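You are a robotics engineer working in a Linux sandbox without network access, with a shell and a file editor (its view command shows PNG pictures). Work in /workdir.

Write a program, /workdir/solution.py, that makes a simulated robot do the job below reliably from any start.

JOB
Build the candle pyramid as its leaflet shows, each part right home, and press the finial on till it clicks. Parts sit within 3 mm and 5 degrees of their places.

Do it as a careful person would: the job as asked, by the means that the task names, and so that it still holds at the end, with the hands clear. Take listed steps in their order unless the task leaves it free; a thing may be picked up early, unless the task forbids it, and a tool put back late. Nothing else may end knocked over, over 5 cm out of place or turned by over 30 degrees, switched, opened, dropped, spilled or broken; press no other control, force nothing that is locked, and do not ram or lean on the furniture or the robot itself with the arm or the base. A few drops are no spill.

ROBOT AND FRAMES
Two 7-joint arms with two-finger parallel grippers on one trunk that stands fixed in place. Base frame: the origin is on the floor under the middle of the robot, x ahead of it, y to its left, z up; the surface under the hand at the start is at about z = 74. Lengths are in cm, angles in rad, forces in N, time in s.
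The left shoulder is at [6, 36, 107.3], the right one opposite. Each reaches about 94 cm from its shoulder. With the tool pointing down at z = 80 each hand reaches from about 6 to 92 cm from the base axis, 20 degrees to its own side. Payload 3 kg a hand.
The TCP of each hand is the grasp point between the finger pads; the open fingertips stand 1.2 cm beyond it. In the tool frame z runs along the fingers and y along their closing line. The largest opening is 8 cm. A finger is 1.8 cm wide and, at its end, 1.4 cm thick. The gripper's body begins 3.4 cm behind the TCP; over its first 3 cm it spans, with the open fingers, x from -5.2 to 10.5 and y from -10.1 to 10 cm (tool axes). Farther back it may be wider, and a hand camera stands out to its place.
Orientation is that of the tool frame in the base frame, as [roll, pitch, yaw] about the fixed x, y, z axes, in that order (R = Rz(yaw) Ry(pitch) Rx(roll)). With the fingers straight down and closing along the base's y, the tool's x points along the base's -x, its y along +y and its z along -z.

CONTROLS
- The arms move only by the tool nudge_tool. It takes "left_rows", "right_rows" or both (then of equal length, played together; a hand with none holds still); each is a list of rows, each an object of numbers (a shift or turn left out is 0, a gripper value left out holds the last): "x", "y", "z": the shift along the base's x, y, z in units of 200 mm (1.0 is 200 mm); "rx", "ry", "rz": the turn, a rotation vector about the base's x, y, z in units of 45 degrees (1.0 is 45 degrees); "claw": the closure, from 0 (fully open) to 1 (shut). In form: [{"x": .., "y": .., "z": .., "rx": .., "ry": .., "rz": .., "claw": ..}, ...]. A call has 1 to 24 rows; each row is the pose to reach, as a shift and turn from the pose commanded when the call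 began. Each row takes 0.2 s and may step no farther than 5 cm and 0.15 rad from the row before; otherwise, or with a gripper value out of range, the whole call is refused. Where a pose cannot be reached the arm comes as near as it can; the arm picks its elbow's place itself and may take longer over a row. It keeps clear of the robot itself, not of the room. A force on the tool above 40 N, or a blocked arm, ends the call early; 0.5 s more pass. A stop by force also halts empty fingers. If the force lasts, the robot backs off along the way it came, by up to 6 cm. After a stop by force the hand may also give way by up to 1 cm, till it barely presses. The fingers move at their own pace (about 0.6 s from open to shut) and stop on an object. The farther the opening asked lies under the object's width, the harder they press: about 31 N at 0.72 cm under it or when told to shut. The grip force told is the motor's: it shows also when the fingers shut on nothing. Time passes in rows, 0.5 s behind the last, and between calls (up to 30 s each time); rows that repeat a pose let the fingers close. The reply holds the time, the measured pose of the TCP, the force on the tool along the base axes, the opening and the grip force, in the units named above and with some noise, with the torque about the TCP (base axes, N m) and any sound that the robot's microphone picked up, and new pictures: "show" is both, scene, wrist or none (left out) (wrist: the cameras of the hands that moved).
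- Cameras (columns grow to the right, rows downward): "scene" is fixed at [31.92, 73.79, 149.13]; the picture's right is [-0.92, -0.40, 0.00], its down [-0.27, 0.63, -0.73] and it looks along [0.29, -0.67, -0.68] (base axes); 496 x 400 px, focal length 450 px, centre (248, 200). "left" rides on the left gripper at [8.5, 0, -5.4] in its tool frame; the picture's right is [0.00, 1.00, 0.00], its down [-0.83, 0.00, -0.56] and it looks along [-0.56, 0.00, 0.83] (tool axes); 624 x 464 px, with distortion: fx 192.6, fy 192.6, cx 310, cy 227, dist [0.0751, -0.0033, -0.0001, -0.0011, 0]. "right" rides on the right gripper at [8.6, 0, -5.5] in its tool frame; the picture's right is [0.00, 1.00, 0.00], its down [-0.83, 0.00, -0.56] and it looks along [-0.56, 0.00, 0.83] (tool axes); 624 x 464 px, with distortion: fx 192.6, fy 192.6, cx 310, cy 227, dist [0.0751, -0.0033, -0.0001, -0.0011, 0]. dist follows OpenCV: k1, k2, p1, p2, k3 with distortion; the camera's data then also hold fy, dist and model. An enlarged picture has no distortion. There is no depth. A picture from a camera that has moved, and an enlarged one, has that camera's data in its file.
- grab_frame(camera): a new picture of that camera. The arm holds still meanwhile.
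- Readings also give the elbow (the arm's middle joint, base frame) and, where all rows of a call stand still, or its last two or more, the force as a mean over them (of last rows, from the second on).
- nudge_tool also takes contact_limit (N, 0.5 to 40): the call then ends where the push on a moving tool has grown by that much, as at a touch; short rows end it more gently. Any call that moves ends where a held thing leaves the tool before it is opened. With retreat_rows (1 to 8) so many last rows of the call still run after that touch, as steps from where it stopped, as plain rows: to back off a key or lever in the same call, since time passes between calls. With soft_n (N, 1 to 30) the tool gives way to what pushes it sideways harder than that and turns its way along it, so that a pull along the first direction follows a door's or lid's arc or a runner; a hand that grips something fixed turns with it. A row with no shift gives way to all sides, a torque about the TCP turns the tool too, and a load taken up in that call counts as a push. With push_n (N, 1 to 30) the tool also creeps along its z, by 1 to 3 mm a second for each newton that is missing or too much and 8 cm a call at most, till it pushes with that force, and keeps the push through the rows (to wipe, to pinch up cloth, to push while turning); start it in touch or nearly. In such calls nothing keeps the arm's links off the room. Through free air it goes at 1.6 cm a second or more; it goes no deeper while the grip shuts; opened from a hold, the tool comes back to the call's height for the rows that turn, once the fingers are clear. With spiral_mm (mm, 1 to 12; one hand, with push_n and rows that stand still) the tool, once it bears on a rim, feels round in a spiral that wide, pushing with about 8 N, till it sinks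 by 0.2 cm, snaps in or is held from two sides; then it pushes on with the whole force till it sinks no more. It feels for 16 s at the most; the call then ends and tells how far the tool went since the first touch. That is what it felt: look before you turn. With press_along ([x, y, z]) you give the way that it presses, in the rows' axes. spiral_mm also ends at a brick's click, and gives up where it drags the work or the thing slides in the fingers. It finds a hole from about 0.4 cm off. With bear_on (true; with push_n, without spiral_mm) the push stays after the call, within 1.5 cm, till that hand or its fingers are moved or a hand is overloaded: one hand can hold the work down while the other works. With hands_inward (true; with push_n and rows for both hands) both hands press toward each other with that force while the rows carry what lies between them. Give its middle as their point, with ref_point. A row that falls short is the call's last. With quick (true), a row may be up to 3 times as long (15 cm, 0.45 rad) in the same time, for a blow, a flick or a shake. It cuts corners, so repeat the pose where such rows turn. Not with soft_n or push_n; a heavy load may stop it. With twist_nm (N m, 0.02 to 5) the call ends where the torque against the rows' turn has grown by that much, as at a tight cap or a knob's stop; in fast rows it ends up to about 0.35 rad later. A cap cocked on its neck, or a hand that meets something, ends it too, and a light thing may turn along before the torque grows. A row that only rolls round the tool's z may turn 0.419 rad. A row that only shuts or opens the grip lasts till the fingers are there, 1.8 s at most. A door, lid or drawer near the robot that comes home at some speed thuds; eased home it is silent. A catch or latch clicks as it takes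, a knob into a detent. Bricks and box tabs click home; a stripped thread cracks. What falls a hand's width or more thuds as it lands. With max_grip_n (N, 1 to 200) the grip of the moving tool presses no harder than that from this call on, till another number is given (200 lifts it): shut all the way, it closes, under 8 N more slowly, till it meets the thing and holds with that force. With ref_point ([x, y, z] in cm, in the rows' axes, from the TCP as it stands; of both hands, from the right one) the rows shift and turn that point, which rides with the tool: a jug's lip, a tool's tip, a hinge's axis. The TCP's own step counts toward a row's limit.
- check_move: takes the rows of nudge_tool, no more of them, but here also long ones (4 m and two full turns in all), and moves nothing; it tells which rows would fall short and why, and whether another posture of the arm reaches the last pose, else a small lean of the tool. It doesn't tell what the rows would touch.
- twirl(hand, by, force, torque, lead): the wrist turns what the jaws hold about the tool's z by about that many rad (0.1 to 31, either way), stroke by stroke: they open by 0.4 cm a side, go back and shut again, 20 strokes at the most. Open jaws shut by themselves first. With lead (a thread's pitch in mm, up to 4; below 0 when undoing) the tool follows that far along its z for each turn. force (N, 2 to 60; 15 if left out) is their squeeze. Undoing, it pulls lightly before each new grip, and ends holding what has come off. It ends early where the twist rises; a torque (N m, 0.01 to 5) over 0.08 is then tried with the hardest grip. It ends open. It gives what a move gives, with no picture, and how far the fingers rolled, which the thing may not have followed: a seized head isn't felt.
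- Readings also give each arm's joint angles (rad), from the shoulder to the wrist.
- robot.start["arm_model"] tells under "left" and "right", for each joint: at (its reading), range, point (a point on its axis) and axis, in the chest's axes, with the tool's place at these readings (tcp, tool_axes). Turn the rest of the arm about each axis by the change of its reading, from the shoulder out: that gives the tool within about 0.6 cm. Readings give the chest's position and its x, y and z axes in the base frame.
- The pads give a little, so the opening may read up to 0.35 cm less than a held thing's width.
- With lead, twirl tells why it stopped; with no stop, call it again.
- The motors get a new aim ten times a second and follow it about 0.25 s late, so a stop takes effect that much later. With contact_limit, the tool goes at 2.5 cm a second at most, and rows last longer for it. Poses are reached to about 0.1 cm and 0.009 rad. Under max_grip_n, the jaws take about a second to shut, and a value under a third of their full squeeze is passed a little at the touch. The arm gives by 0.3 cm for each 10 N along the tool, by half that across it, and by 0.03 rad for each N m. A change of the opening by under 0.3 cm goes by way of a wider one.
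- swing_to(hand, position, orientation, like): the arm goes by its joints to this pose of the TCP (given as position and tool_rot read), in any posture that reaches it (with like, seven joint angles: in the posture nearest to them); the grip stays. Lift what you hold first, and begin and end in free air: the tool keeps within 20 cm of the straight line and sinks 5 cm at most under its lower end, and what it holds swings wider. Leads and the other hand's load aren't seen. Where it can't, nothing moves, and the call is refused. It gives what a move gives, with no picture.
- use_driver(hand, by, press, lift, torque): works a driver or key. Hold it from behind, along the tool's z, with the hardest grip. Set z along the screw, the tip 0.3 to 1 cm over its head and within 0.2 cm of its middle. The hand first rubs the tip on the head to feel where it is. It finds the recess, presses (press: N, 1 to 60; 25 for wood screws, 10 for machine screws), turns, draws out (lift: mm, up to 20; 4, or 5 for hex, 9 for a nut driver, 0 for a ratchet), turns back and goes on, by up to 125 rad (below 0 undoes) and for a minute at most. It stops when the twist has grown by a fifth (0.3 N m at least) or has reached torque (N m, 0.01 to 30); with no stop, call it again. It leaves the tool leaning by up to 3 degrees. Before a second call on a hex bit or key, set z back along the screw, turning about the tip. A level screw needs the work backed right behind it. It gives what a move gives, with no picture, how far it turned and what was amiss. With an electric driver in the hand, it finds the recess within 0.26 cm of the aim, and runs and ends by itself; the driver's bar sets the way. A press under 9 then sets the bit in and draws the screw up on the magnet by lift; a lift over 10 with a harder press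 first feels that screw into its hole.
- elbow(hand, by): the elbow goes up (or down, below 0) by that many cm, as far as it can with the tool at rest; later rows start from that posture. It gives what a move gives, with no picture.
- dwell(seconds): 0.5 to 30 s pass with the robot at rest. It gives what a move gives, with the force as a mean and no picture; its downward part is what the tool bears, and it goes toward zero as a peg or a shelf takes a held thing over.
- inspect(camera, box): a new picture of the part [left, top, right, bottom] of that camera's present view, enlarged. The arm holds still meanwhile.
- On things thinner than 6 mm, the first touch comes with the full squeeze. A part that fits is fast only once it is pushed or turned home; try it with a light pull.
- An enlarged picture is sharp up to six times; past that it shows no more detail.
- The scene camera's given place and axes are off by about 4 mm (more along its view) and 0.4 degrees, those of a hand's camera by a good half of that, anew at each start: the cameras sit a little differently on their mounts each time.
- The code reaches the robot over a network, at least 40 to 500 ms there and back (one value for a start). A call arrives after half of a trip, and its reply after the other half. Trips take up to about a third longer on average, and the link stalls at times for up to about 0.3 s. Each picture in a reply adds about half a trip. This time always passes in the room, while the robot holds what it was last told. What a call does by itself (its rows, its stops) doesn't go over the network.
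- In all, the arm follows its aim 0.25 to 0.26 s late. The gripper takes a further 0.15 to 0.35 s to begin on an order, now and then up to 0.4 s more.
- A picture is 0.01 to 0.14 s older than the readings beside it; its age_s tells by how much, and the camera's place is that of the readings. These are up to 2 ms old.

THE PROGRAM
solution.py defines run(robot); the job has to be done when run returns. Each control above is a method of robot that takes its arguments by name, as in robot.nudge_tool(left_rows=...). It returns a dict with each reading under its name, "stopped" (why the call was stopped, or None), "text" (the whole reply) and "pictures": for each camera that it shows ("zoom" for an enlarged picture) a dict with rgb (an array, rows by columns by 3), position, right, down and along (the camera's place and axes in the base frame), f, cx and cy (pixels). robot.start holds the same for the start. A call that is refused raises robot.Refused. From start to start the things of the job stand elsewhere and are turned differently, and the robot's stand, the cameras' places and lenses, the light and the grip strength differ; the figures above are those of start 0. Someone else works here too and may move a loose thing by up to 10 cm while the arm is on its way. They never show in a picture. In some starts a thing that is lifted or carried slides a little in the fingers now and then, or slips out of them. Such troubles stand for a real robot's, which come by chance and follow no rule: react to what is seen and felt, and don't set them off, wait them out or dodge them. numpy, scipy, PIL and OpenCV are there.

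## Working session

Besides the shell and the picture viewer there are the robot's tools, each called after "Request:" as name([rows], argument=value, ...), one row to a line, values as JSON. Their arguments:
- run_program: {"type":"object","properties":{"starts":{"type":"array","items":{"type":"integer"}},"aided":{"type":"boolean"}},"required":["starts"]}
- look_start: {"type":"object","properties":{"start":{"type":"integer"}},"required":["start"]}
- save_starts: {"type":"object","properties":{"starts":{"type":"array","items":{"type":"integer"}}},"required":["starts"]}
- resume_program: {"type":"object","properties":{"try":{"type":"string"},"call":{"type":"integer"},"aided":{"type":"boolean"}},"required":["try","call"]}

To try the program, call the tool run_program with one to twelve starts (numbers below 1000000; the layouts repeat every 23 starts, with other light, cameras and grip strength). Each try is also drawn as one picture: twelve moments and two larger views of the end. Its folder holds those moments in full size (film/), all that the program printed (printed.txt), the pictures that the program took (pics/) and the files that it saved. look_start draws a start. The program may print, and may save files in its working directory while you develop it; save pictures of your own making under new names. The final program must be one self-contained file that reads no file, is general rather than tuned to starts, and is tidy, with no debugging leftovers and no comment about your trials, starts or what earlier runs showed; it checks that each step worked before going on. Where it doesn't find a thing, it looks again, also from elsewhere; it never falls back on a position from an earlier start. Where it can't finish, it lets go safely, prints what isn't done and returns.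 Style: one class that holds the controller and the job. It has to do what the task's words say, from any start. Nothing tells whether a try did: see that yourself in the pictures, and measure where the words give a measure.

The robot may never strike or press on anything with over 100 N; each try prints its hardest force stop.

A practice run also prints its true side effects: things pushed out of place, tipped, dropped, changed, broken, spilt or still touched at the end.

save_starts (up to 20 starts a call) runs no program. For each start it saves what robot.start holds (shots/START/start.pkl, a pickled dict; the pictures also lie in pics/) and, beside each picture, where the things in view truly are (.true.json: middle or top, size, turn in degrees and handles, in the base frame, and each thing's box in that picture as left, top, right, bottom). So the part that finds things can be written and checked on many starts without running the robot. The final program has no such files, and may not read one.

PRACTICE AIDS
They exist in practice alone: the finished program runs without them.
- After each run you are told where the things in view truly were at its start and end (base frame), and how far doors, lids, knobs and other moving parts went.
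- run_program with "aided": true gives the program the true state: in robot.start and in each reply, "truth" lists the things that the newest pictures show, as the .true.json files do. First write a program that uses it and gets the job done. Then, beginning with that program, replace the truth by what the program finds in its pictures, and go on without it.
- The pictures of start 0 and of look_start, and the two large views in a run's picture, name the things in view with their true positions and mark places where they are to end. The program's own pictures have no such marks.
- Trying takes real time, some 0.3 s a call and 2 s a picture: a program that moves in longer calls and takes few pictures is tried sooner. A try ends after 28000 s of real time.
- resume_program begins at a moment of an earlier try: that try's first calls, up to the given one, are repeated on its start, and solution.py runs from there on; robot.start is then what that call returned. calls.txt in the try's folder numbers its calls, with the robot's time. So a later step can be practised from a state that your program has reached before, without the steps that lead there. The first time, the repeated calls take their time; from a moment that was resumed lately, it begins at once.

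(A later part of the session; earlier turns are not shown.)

```bash
cd /workdir && ls -la . src dev && wc -l src/*.py
```

```text
.:
total 100
drwxr-xr-x  8 agent agent  4096 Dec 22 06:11 .
drwxr-xr-x 22 root  root   4096 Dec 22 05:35 ..
drwxr-xr-x  2 agent agent  4096 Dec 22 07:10 dev
drwxr-xr-x  2 agent agent  4096 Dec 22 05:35 pics
drwxr-xr-x 37 agent agent  4096 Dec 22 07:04 runs
drwxr-xr-x 29 agent agent  4096 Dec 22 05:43 shots
-rw-r--r--  1 agent agent 60898 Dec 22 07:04 solution.py
drwxr-xr-x  2 agent agent  4096 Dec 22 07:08 src
drwxr-xr-x  3 agent agent  4096 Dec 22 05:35 start0

dev:
total 15152
drwxr-xr-x 2 agent agent    4096 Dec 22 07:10 .
drwxr-xr-x 8 agent agent    4096 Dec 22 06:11 ..
-rw-r--r-- 1 agent agent    3432 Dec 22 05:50 base.py
-rwxr-xr-x 1 agent agent     218 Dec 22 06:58 build.sh
-rw-r--r-- 1 agent agent     901 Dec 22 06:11 cal0.py
-rw-r--r-- 1 agent agent    5764 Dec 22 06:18 exp_assembly.py
-rw-r--r-- 1 agent agent 1284198 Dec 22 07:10 lay0.pkl
-rw-r--r-- 1 agent agent 1284198 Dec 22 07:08 lay12.pkl
-rw-r--r-- 1 agent agent 1284198 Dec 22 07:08 lay13.pkl
-rw-r--r-- 1 agent agent 1284198 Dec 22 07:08 lay14.pkl
-rw-r--r-- 1 agent agent 1284198 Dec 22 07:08 lay15.pkl
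-rw-r--r-- 1 agent agent 1284198 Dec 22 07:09 lay16.pkl
-rw-r--r-- 1 agent agent 1284198 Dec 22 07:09 lay17.pkl
-rw-r--r-- 1 agent agent 1284023 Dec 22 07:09 lay18.pkl
-rw-r--r-- 1 agent agent 1284198 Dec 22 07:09 lay19.pkl
-rw-r--r-- 1 agent agent 1284198 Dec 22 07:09 lay20.pkl
-rw-r--r-- 1 agent agent 1284198 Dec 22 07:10 lay21.pkl
-rw-r--r-- 1 agent agent 1284198 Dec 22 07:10 lay22.pkl
-rw-r--r-- 1 agent agent    1453 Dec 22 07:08 load.py
-rw-r--r-- 1 agent agent    3917 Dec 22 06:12 mfit.py
-rw-r--r-- 1 agent agent    1034 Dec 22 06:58 mock0.py
-rw-r--r-- 1 agent agent     515 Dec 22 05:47 mosaic.py
-rw-r--r-- 1 agent agent    1148 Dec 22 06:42 old.py
-rw-r--r-- 1 agent agent     907 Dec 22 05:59 ortho.py
-rw-r--r-- 1 agent agent     546 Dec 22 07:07 sv.py
-rw-r--r-- 1 agent agent    2044 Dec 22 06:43 t_search.py
-rw-r--r-- 1 agent agent    2124 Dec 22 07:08 t_stock.py
-rw-r--r-- 1 agent agent    1064 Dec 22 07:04 tail_noise.py
-rw-r--r-- 1 agent agent    1854 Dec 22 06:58 tail_survey.py
-rw-r--r-- 1 agent agent     640 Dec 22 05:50 tile.py
-rw-r--r-- 1 agent agent     428 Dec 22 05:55 u.py

src:
total 96
drwxr-xr-x 2 agent agent  4096 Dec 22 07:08 .
drwxr-xr-x 8 agent agent  4096 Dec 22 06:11 ..
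-rw-r--r-- 1 agent agent   243 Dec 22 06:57 00_head.py
-rw-r--r-- 1 agent agent 11527 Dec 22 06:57 10_geometry.py
-rw-r--r-- 1 agent agent  7242 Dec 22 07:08 20_parts.py
-rw-r--r-- 1 agent agent  1304 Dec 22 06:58 25_maps.py
-rw-r--r-- 1 agent agent  7421 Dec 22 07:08 30_edges.py
-rw-r--r-- 1 agent agent 15802 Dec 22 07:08 40_search.py
-rw-r--r-- 1 agent agent  6803 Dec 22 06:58 50_arms.py
-rw-r--r-- 1 agent agent  8272 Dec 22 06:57 60_plans.py
-rw-r--r-- 1 agent agent  9133 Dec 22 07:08 80_builder.py
-rw-r--r-- 1 agent agent  2825 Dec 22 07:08 82_survey.py
    9 src/00_head.py
  256 src/10_geometry.py
  120 src/20_parts.py
   31 src/25_maps.py
  132 src/30_edges.py
  292 src/40_search.py
  128 src/50_arms.py
  146 src/60_plans.py
  159 src/80_builder.py
   48 src/82_survey.py
 1321 total
```

```bash
cd /workdir && cat src/00_head.py src/10_geometry.py src/20_parts.py
```

```text
"""Builds the candle pyramid in the order of its leaflet."""
import itertools
from types import SimpleNamespace as Record

import cv2
import numpy as np
from scipy.spatial import ConvexHull
from scipy.spatial.transform import Rotation, Slerp

# ---------------------------------------------------------------- poses and solids (cm, rad)
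UP = np.array([0.0, 0.0, 1.0])


def pose(position=(0, 0, 0), turn=(0, 0, 0)):
    """4x4 pose from a position and a rotation vector."""
    result = np.eye(4)
    result[:3, :3] = cv2.Rodrigues(np.array(turn, float))[0]
    result[:3, 3] = position
    return result


def spin(angle):
    return pose(turn=(0, 0, angle))


def inverse(place):
    result = np.eye(4)
    result[:3, :3] = place[:3, :3].T
    result[:3, 3] = -place[:3, 3] @ place[:3, :3]
    return result


def moved(place, points):
    return points @ place[:3, :3].T + place[:3, 3]


def turn_of(place):
    return Rotation.from_matrix(place[..., :3, :3]).as_rotvec()


def shifted(place, shift=(0, 0, 0), turn=(0, 0, 0)):
    """The pose shifted, and turned about its own origin, along the outer axes."""
    result = pose(turn=turn) @ place
    result[:3, 3] = place[:3, 3] + shift
    return result


def raised(place, height):
    return shifted(place, height * UP)


def length(vectors):
    return np.sqrt(np.square(vectors).sum(-1))


def unit(vectors):
    vectors = np.asarray(vectors, float)
    return vectors / np.maximum(length(vectors), 1e-9)[..., None]


def angle_between(a, b):
    return np.arccos(np.clip((unit(a) * unit(b)).sum(-1), -1, 1))


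def turn_between(a, b):
    """The angles by which two poses, or two stacks of poses, are turned against each other."""
    return np.arccos(np.clip(((a[..., :3, :3] * b[..., :3, :3]).sum((-2, -1)) - 1) / 2, -1, 1))


def wrapped(angle, period=2 * np.pi):
    return (angle + period / 2) % period - period / 2


def heading(place):
    return np.arctan2(place[1, 0], place[0, 0])


def levelled(place, direction=UP):
    """The pose turned by the least amount that lays its z axis along the direction."""
    axis = place[:3, 2]
    return shifted(place, turn=unit(np.cross(axis, direction)) * angle_between(axis, direction))


def polar(radius, angles, height=0.0):
    return np.stack(np.broadcast_arrays(radius * np.cos(angles), radius * np.sin(angles), height), -1)


def circle(radius, corners=24):
    return polar(radius, np.arange(corners) * 2 * np.pi / corners)[:, :2]


def rectangle(x0, x1, y0, y1):
    return [(x0, y0), (x1, y0), (x1, y1), (x0, y1)]


def fractions(span, step):
    count = max(1, int(span / step + 0.537))
    return (np.arange(count) + 0.5) / count


def distance_table(outline):
    """Signed distance to a polygon on a grid, as (table, origin, cell)."""
    cell = max(0.04, np.ptp(outline, axis=0).max() / 160)
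    origin = outline.min(0) - 1.5
    shape = ((outline.max(0) + 1.5 - origin) / cell).astype(int) + 1
    grid = origin + cell * np.moveaxis(np.indices(shape), 0, -1)
    nearest, inside = np.full(shape, np.inf), np.zeros(shape, bool)
    for a, b in zip(outline, np.roll(outline, -1, 0)):
        side, offset = b - a, grid - a
        along = np.clip(offset @ side / max(side @ side, 1e-12), 0, 1)
        nearest = np.minimum(nearest, length(offset - along[..., None] * side))
        left = side[0] * offset[..., 1] - side[1] * offset[..., 0] > 0
        inside ^= ((a[1] <= grid[..., 1]) != (b[1] <= grid[..., 1])) & (left == (side[1] > 0))
    return np.where(inside, -nearest, nearest).astype(np.float32), origin, cell


def make_solid(edges, faces, outline, low, high, lathed, material, place, hollow):
    """edges: rows of point, tangent, two face normals and crease (1 convex, -1 concave, 0 smooth)."""
    def stacked(groups):
        return np.concatenate([np.stack(np.broadcast_arrays(*group), -2).reshape(-1, len(group), 3)
                               for group in groups]) @ place[:3, :3].T

    crease = np.concatenate([np.full(np.prod(np.broadcast(*e[:4]).shape) // 3, e[4]) for e in edges])
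    edges, faces = stacked([e[:4] for e in edges]), stacked(faces)
    edges[:, 0] += place[:3, 3]
    faces[:, 0] += place[:3, 3]
    return Record(edges=edges, crease=crease, faces=faces, outline=outline, table=None, low=np.array(low),
                  high=np.array(high), lathed=lathed, material=material, local=inverse(place), hollow=hollow,
                  corners=edges[ConvexHull(edges[:, 0]).vertices, 0])


def crease_of(side, following):
    if angle_between(side, following) < 0.45:
        return 0
    return 1 if side[0] * following[1] - side[1] * following[0] > 0 else -1


def lathe(material, profile, place=np.eye(4), step=0.2):
    """Solid of revolution about z; the profile runs in (radius, height) from the underside to the top."""
    profile = np.array(profile, float)
    sides = unit(np.diff(profile, axis=0))
    edges, faces = [], []
    for i, (a, b) in enumerate(zip(profile, profile[1:])):
        out, rise = sides[i][1], -sides[i][0]
        if i > 0 and a[0] > 0.05:
            ring = 2 * np.pi * fractions(max(6.3 * a[0], 20 * step), step)
            edges.append((polar(a[0], ring, a[1]), polar(1, ring + np.pi / 2), polar(out, ring, rise),
                          polar(sides[i - 1][1], ring, -sides[i - 1][0]), crease_of(sides[i - 1], sides[i])))
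        if abs(out) > 0.1:
            ring, half = 2 * np.pi * fractions(48, 1), np.pi / 48
            line = a + fractions(length(b - a), step)[:, None] * (b - a)
            edges.append((polar(line[:, :1], ring, line[:, 1:]), polar(sides[i][0], ring, sides[i][1]),
                          polar(out, ring - half, rise), polar(out, ring + half, rise), 0))
        for radius, height in a + fractions(length(b - a), 1.6 * step)[:, None] * (b - a):
            ring = 2 * np.pi * fractions(6.3 * radius, 1.6 * step)
            faces.append((polar(radius, ring, height), polar(out, ring, rise)))
    radius, heights = profile[:, 0].max(), profile[:, 1]
    outline = np.vstack([profile, profile[::-1] * [-1, 1]])
    return make_solid(edges, faces, outline, (-radius, -radius, heights.min()), (radius, radius, heights.max()),
                      True, material, place, False)


def prism(material, outline, bottom, top, place=np.eye(4), step=0.2, hollow=False):
    """A counter-clockwise outline drawn out along z; a hollow one only adds the rims of a hole."""
    outline = np.array(outline, float)
    corners = np.c_[outline, np.zeros(len(outline))]
    sides = np.roll(corners, -1, 0) - corners
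    normals = np.cross(unit(sides), UP) * (-1 if hollow else 1)
    heights = (bottom + fractions(top - bottom, step) * (top - bottom))[:, None] * UP
    edges, faces = [], []
    for i, (corner, side, normal) in enumerate(zip(corners, sides, normals)):
        line = corner + fractions(length(side), step)[:, None] * side
        edges += [(line + top * UP, unit(side), normal, UP, 1), (line + bottom * UP, unit(side), normal, -UP, 1)]
        if not hollow:
            edges.append((corner + heights, UP, normal, normals[i - 1], crease_of(sides[i - 1], side)))
            faces.append((line[::2, None] + heights[::2], normal))
    low, high = outline.min(0), outline.max(0)
    grid = np.array(list(itertools.product(*(a + fractions(b - a, 1.6 * step) * (b - a) for a, b in zip(low, high)))))
    grid = grid[[cv2.pointPolygonTest(outline.astype(np.float32), tuple(p), False) > 0 for p in grid]]
    faces += [(np.c_[grid, np.full(len(grid), z)], way * UP) for z, way in ((top, 1), (bottom, -1))]
    return make_solid(edges, faces, outline, (*low, bottom), (*high, top), False, material, place, hollow)


def block(material, x, y, z, place=np.eye(4), step=0.2):
    return prism(material, rectangle(*x, *y), *z, place, step)


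def solid_distance(solid, points):
    """Signed distance of points, given in the solid's own axes."""
    if solid.table is None:
        solid.table = distance_table(solid.outline)
    table, origin, cell = solid.table
    x, y, z = points[..., 0], points[..., 1], points[..., 2]
    u, v = (np.hypot(x, y), z) if solid.lathed else (x, y)
    u, v = (u - origin[0]) / cell + 0.5, (v - origin[1]) / cell + 0.5
    i, j = np.clip(u, 0, table.shape[0] - 1), np.clip(v, 0, table.shape[1] - 1)
    flat = table[i.astype(int), j.astype(int)] + cell * np.maximum(np.abs(u - i), np.abs(v - j))
    if solid.lathed:
        return flat
    axial = np.maximum(solid.low[2] - z, z - solid.high[2])
    return np.where((flat > 0) & (axial > 0), np.hypot(flat, axial), np.maximum(flat, axial))


def shape_distance(shape, points):
    return np.min([solid_distance(s, moved(s.local, points)) for s in shape.solids], 0)


def make_shape(*solids):
    """Unites solids, leaving out the edges and faces that lie within another of them."""
    shape = Record(solids=[s for s in solids if not s.hollow])
    holes = [s for s in solids if s.hollow]

    def outside(others, points):
        return np.all([np.ones(len(points), bool)] + [solid_distance(o, moved(o.local, points)) > 0 for o in others], 0)

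    def rest(solid):
        return [] if solid.hollow else [o for o in shape.solids if o is not solid]

    kept = np.concatenate([outside(rest(s), s.edges[:, 0] - 0.06 * unit(s.edges[:, 2] + s.edges[:, 3])) for s in solids])
    shape.edges = np.concatenate([s.edges for s in solids])[kept]
    shape.crease = np.concatenate([s.crease for s in solids])[kept]
    kept = np.concatenate([outside(rest(s), s.faces[:, 0] + 0.05 * s.faces[:, 1])
                           & outside(holes, s.faces[:, 0] - 0.05 * s.faces[:, 1]) for s in shape.solids])
    shape.faces = np.concatenate([s.faces for s in shape.solids])[kept]
    shape.materials = np.concatenate([np.full(len(s.faces), s.material) for s in shape.solids])[kept]
    points = shape.edges[:, 0]
    shape.hull = points[ConvexHull(points).vertices]
    shape.middle = (points.min(0) + points.max(0)) / 2
    shape.radius = length(points - shape.middle).max()
    return shape


def hidden(points, eye, bodies):
    """Which points one of the bodies, each a (shape, pose), hides from the eye."""
    result = np.zeros(len(points), bool)
    rays = eye - points
    reach = length(rays)
    rays = rays / reach[:, None]
    for shape, place in bodies:
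        offset = moved(place, shape.middle) - points
        along = np.clip((offset * rays).sum(1), 0, reach)
        passing = np.flatnonzero((length(offset - along[:, None] * rays) < shape.radius) & ~result)
        for solid in shape.solids if len(passing) else ():
            local = solid.local @ inverse(place)
            start, way = moved(local, points[passing]), rays[passing] @ local[:3, :3].T + 1e-9
            ends = np.stack([(solid.low - start) / way, (solid.high - start) / way])
            enter, leave = np.maximum(ends.min(0).max(1), 0.05), np.minimum(ends.max(0).min(1), reach[passing] - 2.5)
            hit = np.flatnonzero(enter < leave)
            if len(hit):
                steps = enter[hit, None] + (leave - enter)[hit, None] * fractions(14, 1)
                depth = solid_distance(solid, start[hit, None] + steps[..., None] * way[hit, None]).min(1)
                result[passing[hit[depth < -0.035]]] = True
    return result


def outline_points(shape, place, eye, others=(), most=500):
    """Indices of the edge samples that show as lines from the eye."""
    sight = moved(inverse(place), eye) - shape.edges[:, 0]
    a, b = ((sight * shape.edges[:, k]).sum(1) > 0 for k in (2, 3))
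    index = np.flatnonzero(np.where(a & b, shape.crease != 0, (a ^ b) & (shape.crease >= 0)))
    if len(index) > most:
        index = index[np.linspace(0, len(index) - 1, most).astype(int)]
    return index[~hidden(moved(place, shape.edges[index, 0]), eye, [(shape, place), *others])]


# ---------------------------------------------------------------- the things of the job
PALE, OAK, WALNUT, CHERRY, RED, FIR, BRASS, WHITE, FELT, TABLE, PAPER, STEEL = range(12)
ACROSS_X = pose(turn=np.full(3, 2 * np.pi / 3 / np.sqrt(3)))    # draws a (y, z) outline out along x
ACROSS_Y = pose(turn=(np.pi / 2, 0, 0))                         # draws an (x, z) outline out along y
BASE_TOP, DISC_TOP, SHAFT_TOP, HUB_TOP, TRAY_TOP = 2.19, 0.77, 14.08, 1.8, 0.9
CUPS = [(x, y, BASE_TOP) for x in (-5.53, 5.53) for y in (-6.59, 6.59)]
PEGS = [spin(k * 2 * np.pi / 3) @ pose((4, 0, DISC_TOP)) for k in range(3)]
SOCKETS = [spin(k * np.pi / 3) @ pose((2, 0, HUB_TOP)) for k in range(6)]
SQUARE = np.array(rectangle(-0.36, 0.36, -0.36, 0.36))


def turned(material, *profile, place=np.eye(4), step=0.2):
    """A lathed solid with flat ends, from its profile as radius, height, radius, height, ..."""
    corners = np.reshape(profile, (-1, 2))
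    return lathe(material, np.vstack([corners[0] * (0, 1), corners, corners[-1] * (0, 1)]), place, step)


def bore(radius, bottom, top, x=0.0):
    return prism(WALNUT, circle(radius, 12), bottom, top, pose((x, 0, 0)), hollow=True)


def base_shape():
    angles = np.arange(96) * np.pi / 48
    rim = polar(10.3 + 0.55 * np.abs(np.cos(8 * angles)), angles)[:, :2]
    cups = [turned(BRASS, 1.48, 0, 1.48, .17, .93, .17, .93, 1.45, .98, 1.45, .98, 1.6, .725, 1.6, .725, .2,
                   place=pose(cup)) for cup in CUPS]
    return make_shape(prism(WALNUT, rim, 0, .72, step=.35), turned(WALNUT, 10.3, .7, 10.3, BASE_TOP, step=.35), *cups,
                      turned(BRASS, 1.2, 0, 1.2, .19, .39, .19, .39, 2.88, .29, 2.98, place=pose((0, 0, BASE_TOP))),
                      bore(.52, .8, BASE_TOP, -7.8), bore(.52, .8, BASE_TOP, 7.8))


def turntable_shape():
    return make_shape(turned(PALE, 5.79, 0, 5.79, DISC_TOP, step=.25),
                      turned(PALE, 1.29, DISC_TOP, 1.1, 1.12, 1.1, 3.39, .6, 4, .6, SHAFT_TOP),
                      turned(BRASS, .328, SHAFT_TOP, .328, 16.89, .25, 16.97), bore(.43, 0, 3),
                      *[turned(PALE, .3, 0, .3, 1.04, .22, 1.12, place=peg) for peg in PEGS])


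def pillar_shape():
    half = np.reshape([.38, 0, .484, .12, .484, 1.34, .885, 1.34, .885, 2.15, .57, 2.43, .85, 2.79, .6, 3.25, .85, 5,
                       .896, 6.845], (-1, 2))
    return make_shape(turned(CHERRY, *half, *(half[-2::-1] * (1, -1) + (0, 13.69))))


def bar_shape():
    end, middle = polar(1.6, np.linspace(-2.29, 2.29, 17)) + (7.81, 0, 0), polar(1.8, np.linspace(.73, 2.41, 8))
    half = np.vstack([end, middle])[:, :2]
    return make_shape(prism(WALNUT, np.vstack([half, -half]), 0, 1.38),
                      bore(.553, 0, 1.38, -7.81), bore(.7, 0, 1.38), bore(.553, 0, 1.38, 7.81))


def vane_shape():
    half = np.reshape([3.2, .55, 7.37, 2, 8.4, 2.18, 9.05, 2.01, 9.66, 1.69, 10.24, .98], (-1, 2))
    blade = np.vstack([half * (1, -1), (10.47, 0), half[::-1]])
    return make_shape(block(PALE, (-.54, 3.27), (-.58, .58), (0, 1.15), step=.15),
                      block(PALE, (-.33, .33), (-.33, .33), (-1.29, .05), step=.12),
                      prism(PALE, blade, -.115, .115, pose((0, 0, .57), (np.pi / 6, 0, 0))))


def tray_shape(*racks):
    return make_shape(block(FELT, (-16, 16), (-12.5, 12.5), (0, TRAY_TOP), step=.45),
                      *[block(OAK, x, y, (TRAY_TOP - .05, top), step=.3) for x, y, top in racks])


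def make_kind(name, shape, period, mark, material, rests=(), count=1):
    """period: the turn about z after which it looks the same (0 if round); mark: a point within its main
    material; rests: the (roll, pitch) in degrees in which it can lie, apart from upright."""
    rests = [pose(turn=Rotation.from_euler('xy', rest, degrees=True).as_rotvec()) for rest in [(0, 0), *rests]]
    return Record(name=name, shape=shape, period=period, mark=np.array(mark, float), material=material, rests=rests,
                  count=count, key=None, tray=None, slots=[], carrier=None)


def detail(shape, inside):
    """The part of a shape whose points pass a test."""
    edges, faces = inside(shape.edges[:, 0]), inside(shape.faces[:, 0])
    return Record(edges=shape.edges[edges], crease=shape.crease[edges], faces=shape.faces[faces],
                  materials=shape.materials[faces], middle=shape.middle, radius=shape.radius)


BASE = make_kind('base', base_shape(), np.pi, (3.5, 0, BASE_TOP), WALNUT)
TURNTABLE = make_kind('turntable', turntable_shape(), 2 * np.pi / 3, (-3, 0, DISC_TOP), PALE, [(0, 108)])
TREE = make_kind('fir tree', make_shape(
    turned(PALE, 1.1, 0, 1.1, 1.58), bore(.35, 0, 1),
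    turned(FIR, 1.49, 1.58, .7, 2.88, 1.195, 2.88, .5, 4.18, .84, 4.18, .04, 5.99)), 0, (0, 0, 2.6), FIR,
    [(0, 103)])
TOADSTOOL = make_kind('toadstool', make_shape(
    turned(WHITE, 1.1, 0, 1.1, 1.42, .95, 1.45, .72, 3.08), bore(.35, 0, 1),
    turned(RED, 1.445, 3.08, 1.39, 3.56, 1.14, 4.05, .85, 4.3, .45, 4.5)), 0, (0, 0, 3.6), RED, [(0, 84)])
ACORN = make_kind('acorn', make_shape(
    turned(WALNUT, 1.1, 0, 1.1, 1.38, .72, 1.4, 1.38, 2.16, 1.37, 2.82), bore(.35, 0, 1),
    turned(CHERRY, 1.22, 2.82, 1.23, 3.89, .785, 4.56, .1, 5.25)), 0, (0, 0, 3.7), CHERRY, [(0, 91)])
CANDLE = make_kind('candle', make_shape(turned(RED, .6, 0, .694, .09, .694, 5.3, .15, 6.05)), 0, (0, 0, 3), RED,
                   [(0, 90)], 4)
PILLAR = make_kind('pillar', pillar_shape(), 0, (0, 0, 6.85), CHERRY, [(0, 90)], 2)
BAR = make_kind('bridge bar', bar_shape(), np.pi, (3.5, 0, .7), WALNUT, [(90, 0)])
HUB = make_kind('hub', make_shape(
    turned(CHERRY, 2.895, 0, 2.895, HUB_TOP), bore(.374, 0, HUB_TOP),
    *[prism(CHERRY, SQUARE, -1.4, 0, socket, .12, hollow=True) for socket in SOCKETS]), np.pi / 3, (0, 0, .9), CHERRY,
    [(0, 90), (0, 180)])
VANE = make_kind('vane', vane_shape(), 2 * np.pi, (7.6, 0, .57), PALE, [(-37, 8), (-80, -6), (155, 4), (102, -6)], 6)
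FINIAL = make_kind('finial', make_shape(
    turned(WALNUT, 1.1, 0, 1.09, .43, .8, .7, 1.11, 1.5, 1.08, 2.41, .68, 2.88, .18, 3.41), bore(.39, 0, 1)), 0,
    (0, 0, 1.7), WALNUT, [(0, 90)])
CANDLE_TRAY = make_kind('candle tray', tray_shape(((10.5, 13.5), (-11, 11), 2.4), ((-3, 7.5), (-9.5, -6.5), 2.4)),
                        2 * np.pi, (0, 0, TRAY_TOP), FELT)
VANE_TRAY = make_kind('vane tray', tray_shape(((-15, 15), (8.8, 11.2), 2.72)), 2 * np.pi, (0, 0, TRAY_TOP), FELT)
LEAFLET = make_kind('leaflet', make_shape(
    prism(PAPER, [(0, 0), (19.8, 0), (12.5, 27.3), (-.2, .5)], -21, 21, ACROSS_Y, .6)), 2 * np.pi, (1, 0, 4), PAPER)

# What tells how a thing is turned, and where the racks hold parts.
TURNTABLE.key = detail(TURNTABLE.shape, lambda p: (np.abs(length(p[:, :2]) - 4) < .4) & (p[:, 2] > DISC_TOP / 2))
HUB.key = detail(HUB.shape, lambda p: (np.abs(length(p[:, :2]) - 2) < .6) & (p[:, 2] > HUB_TOP / 2))
for tray in CANDLE_TRAY, VANE_TRAY:
    tray.key = detail(tray.shape, lambda p: p[:, 2] > TRAY_TOP + .3)
CANDLE.tray, CANDLE.slots = CANDLE_TRAY, [pose((12, 5.5 * k - 8.25, 1.05)) for k in range(4)]
PILLAR.tray, PILLAR.slots = CANDLE_TRAY, [pose((x, -8, 1.05)) for x in (-.45, 5.55)]
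VANE.tray = VANE_TRAY
VANE.slots = [pose((5.2 * k - 13, 10, 2.74), (0, 0, -np.pi / 2)) @ pose(turn=(0, .05, 0)) for k in range(6)]
```

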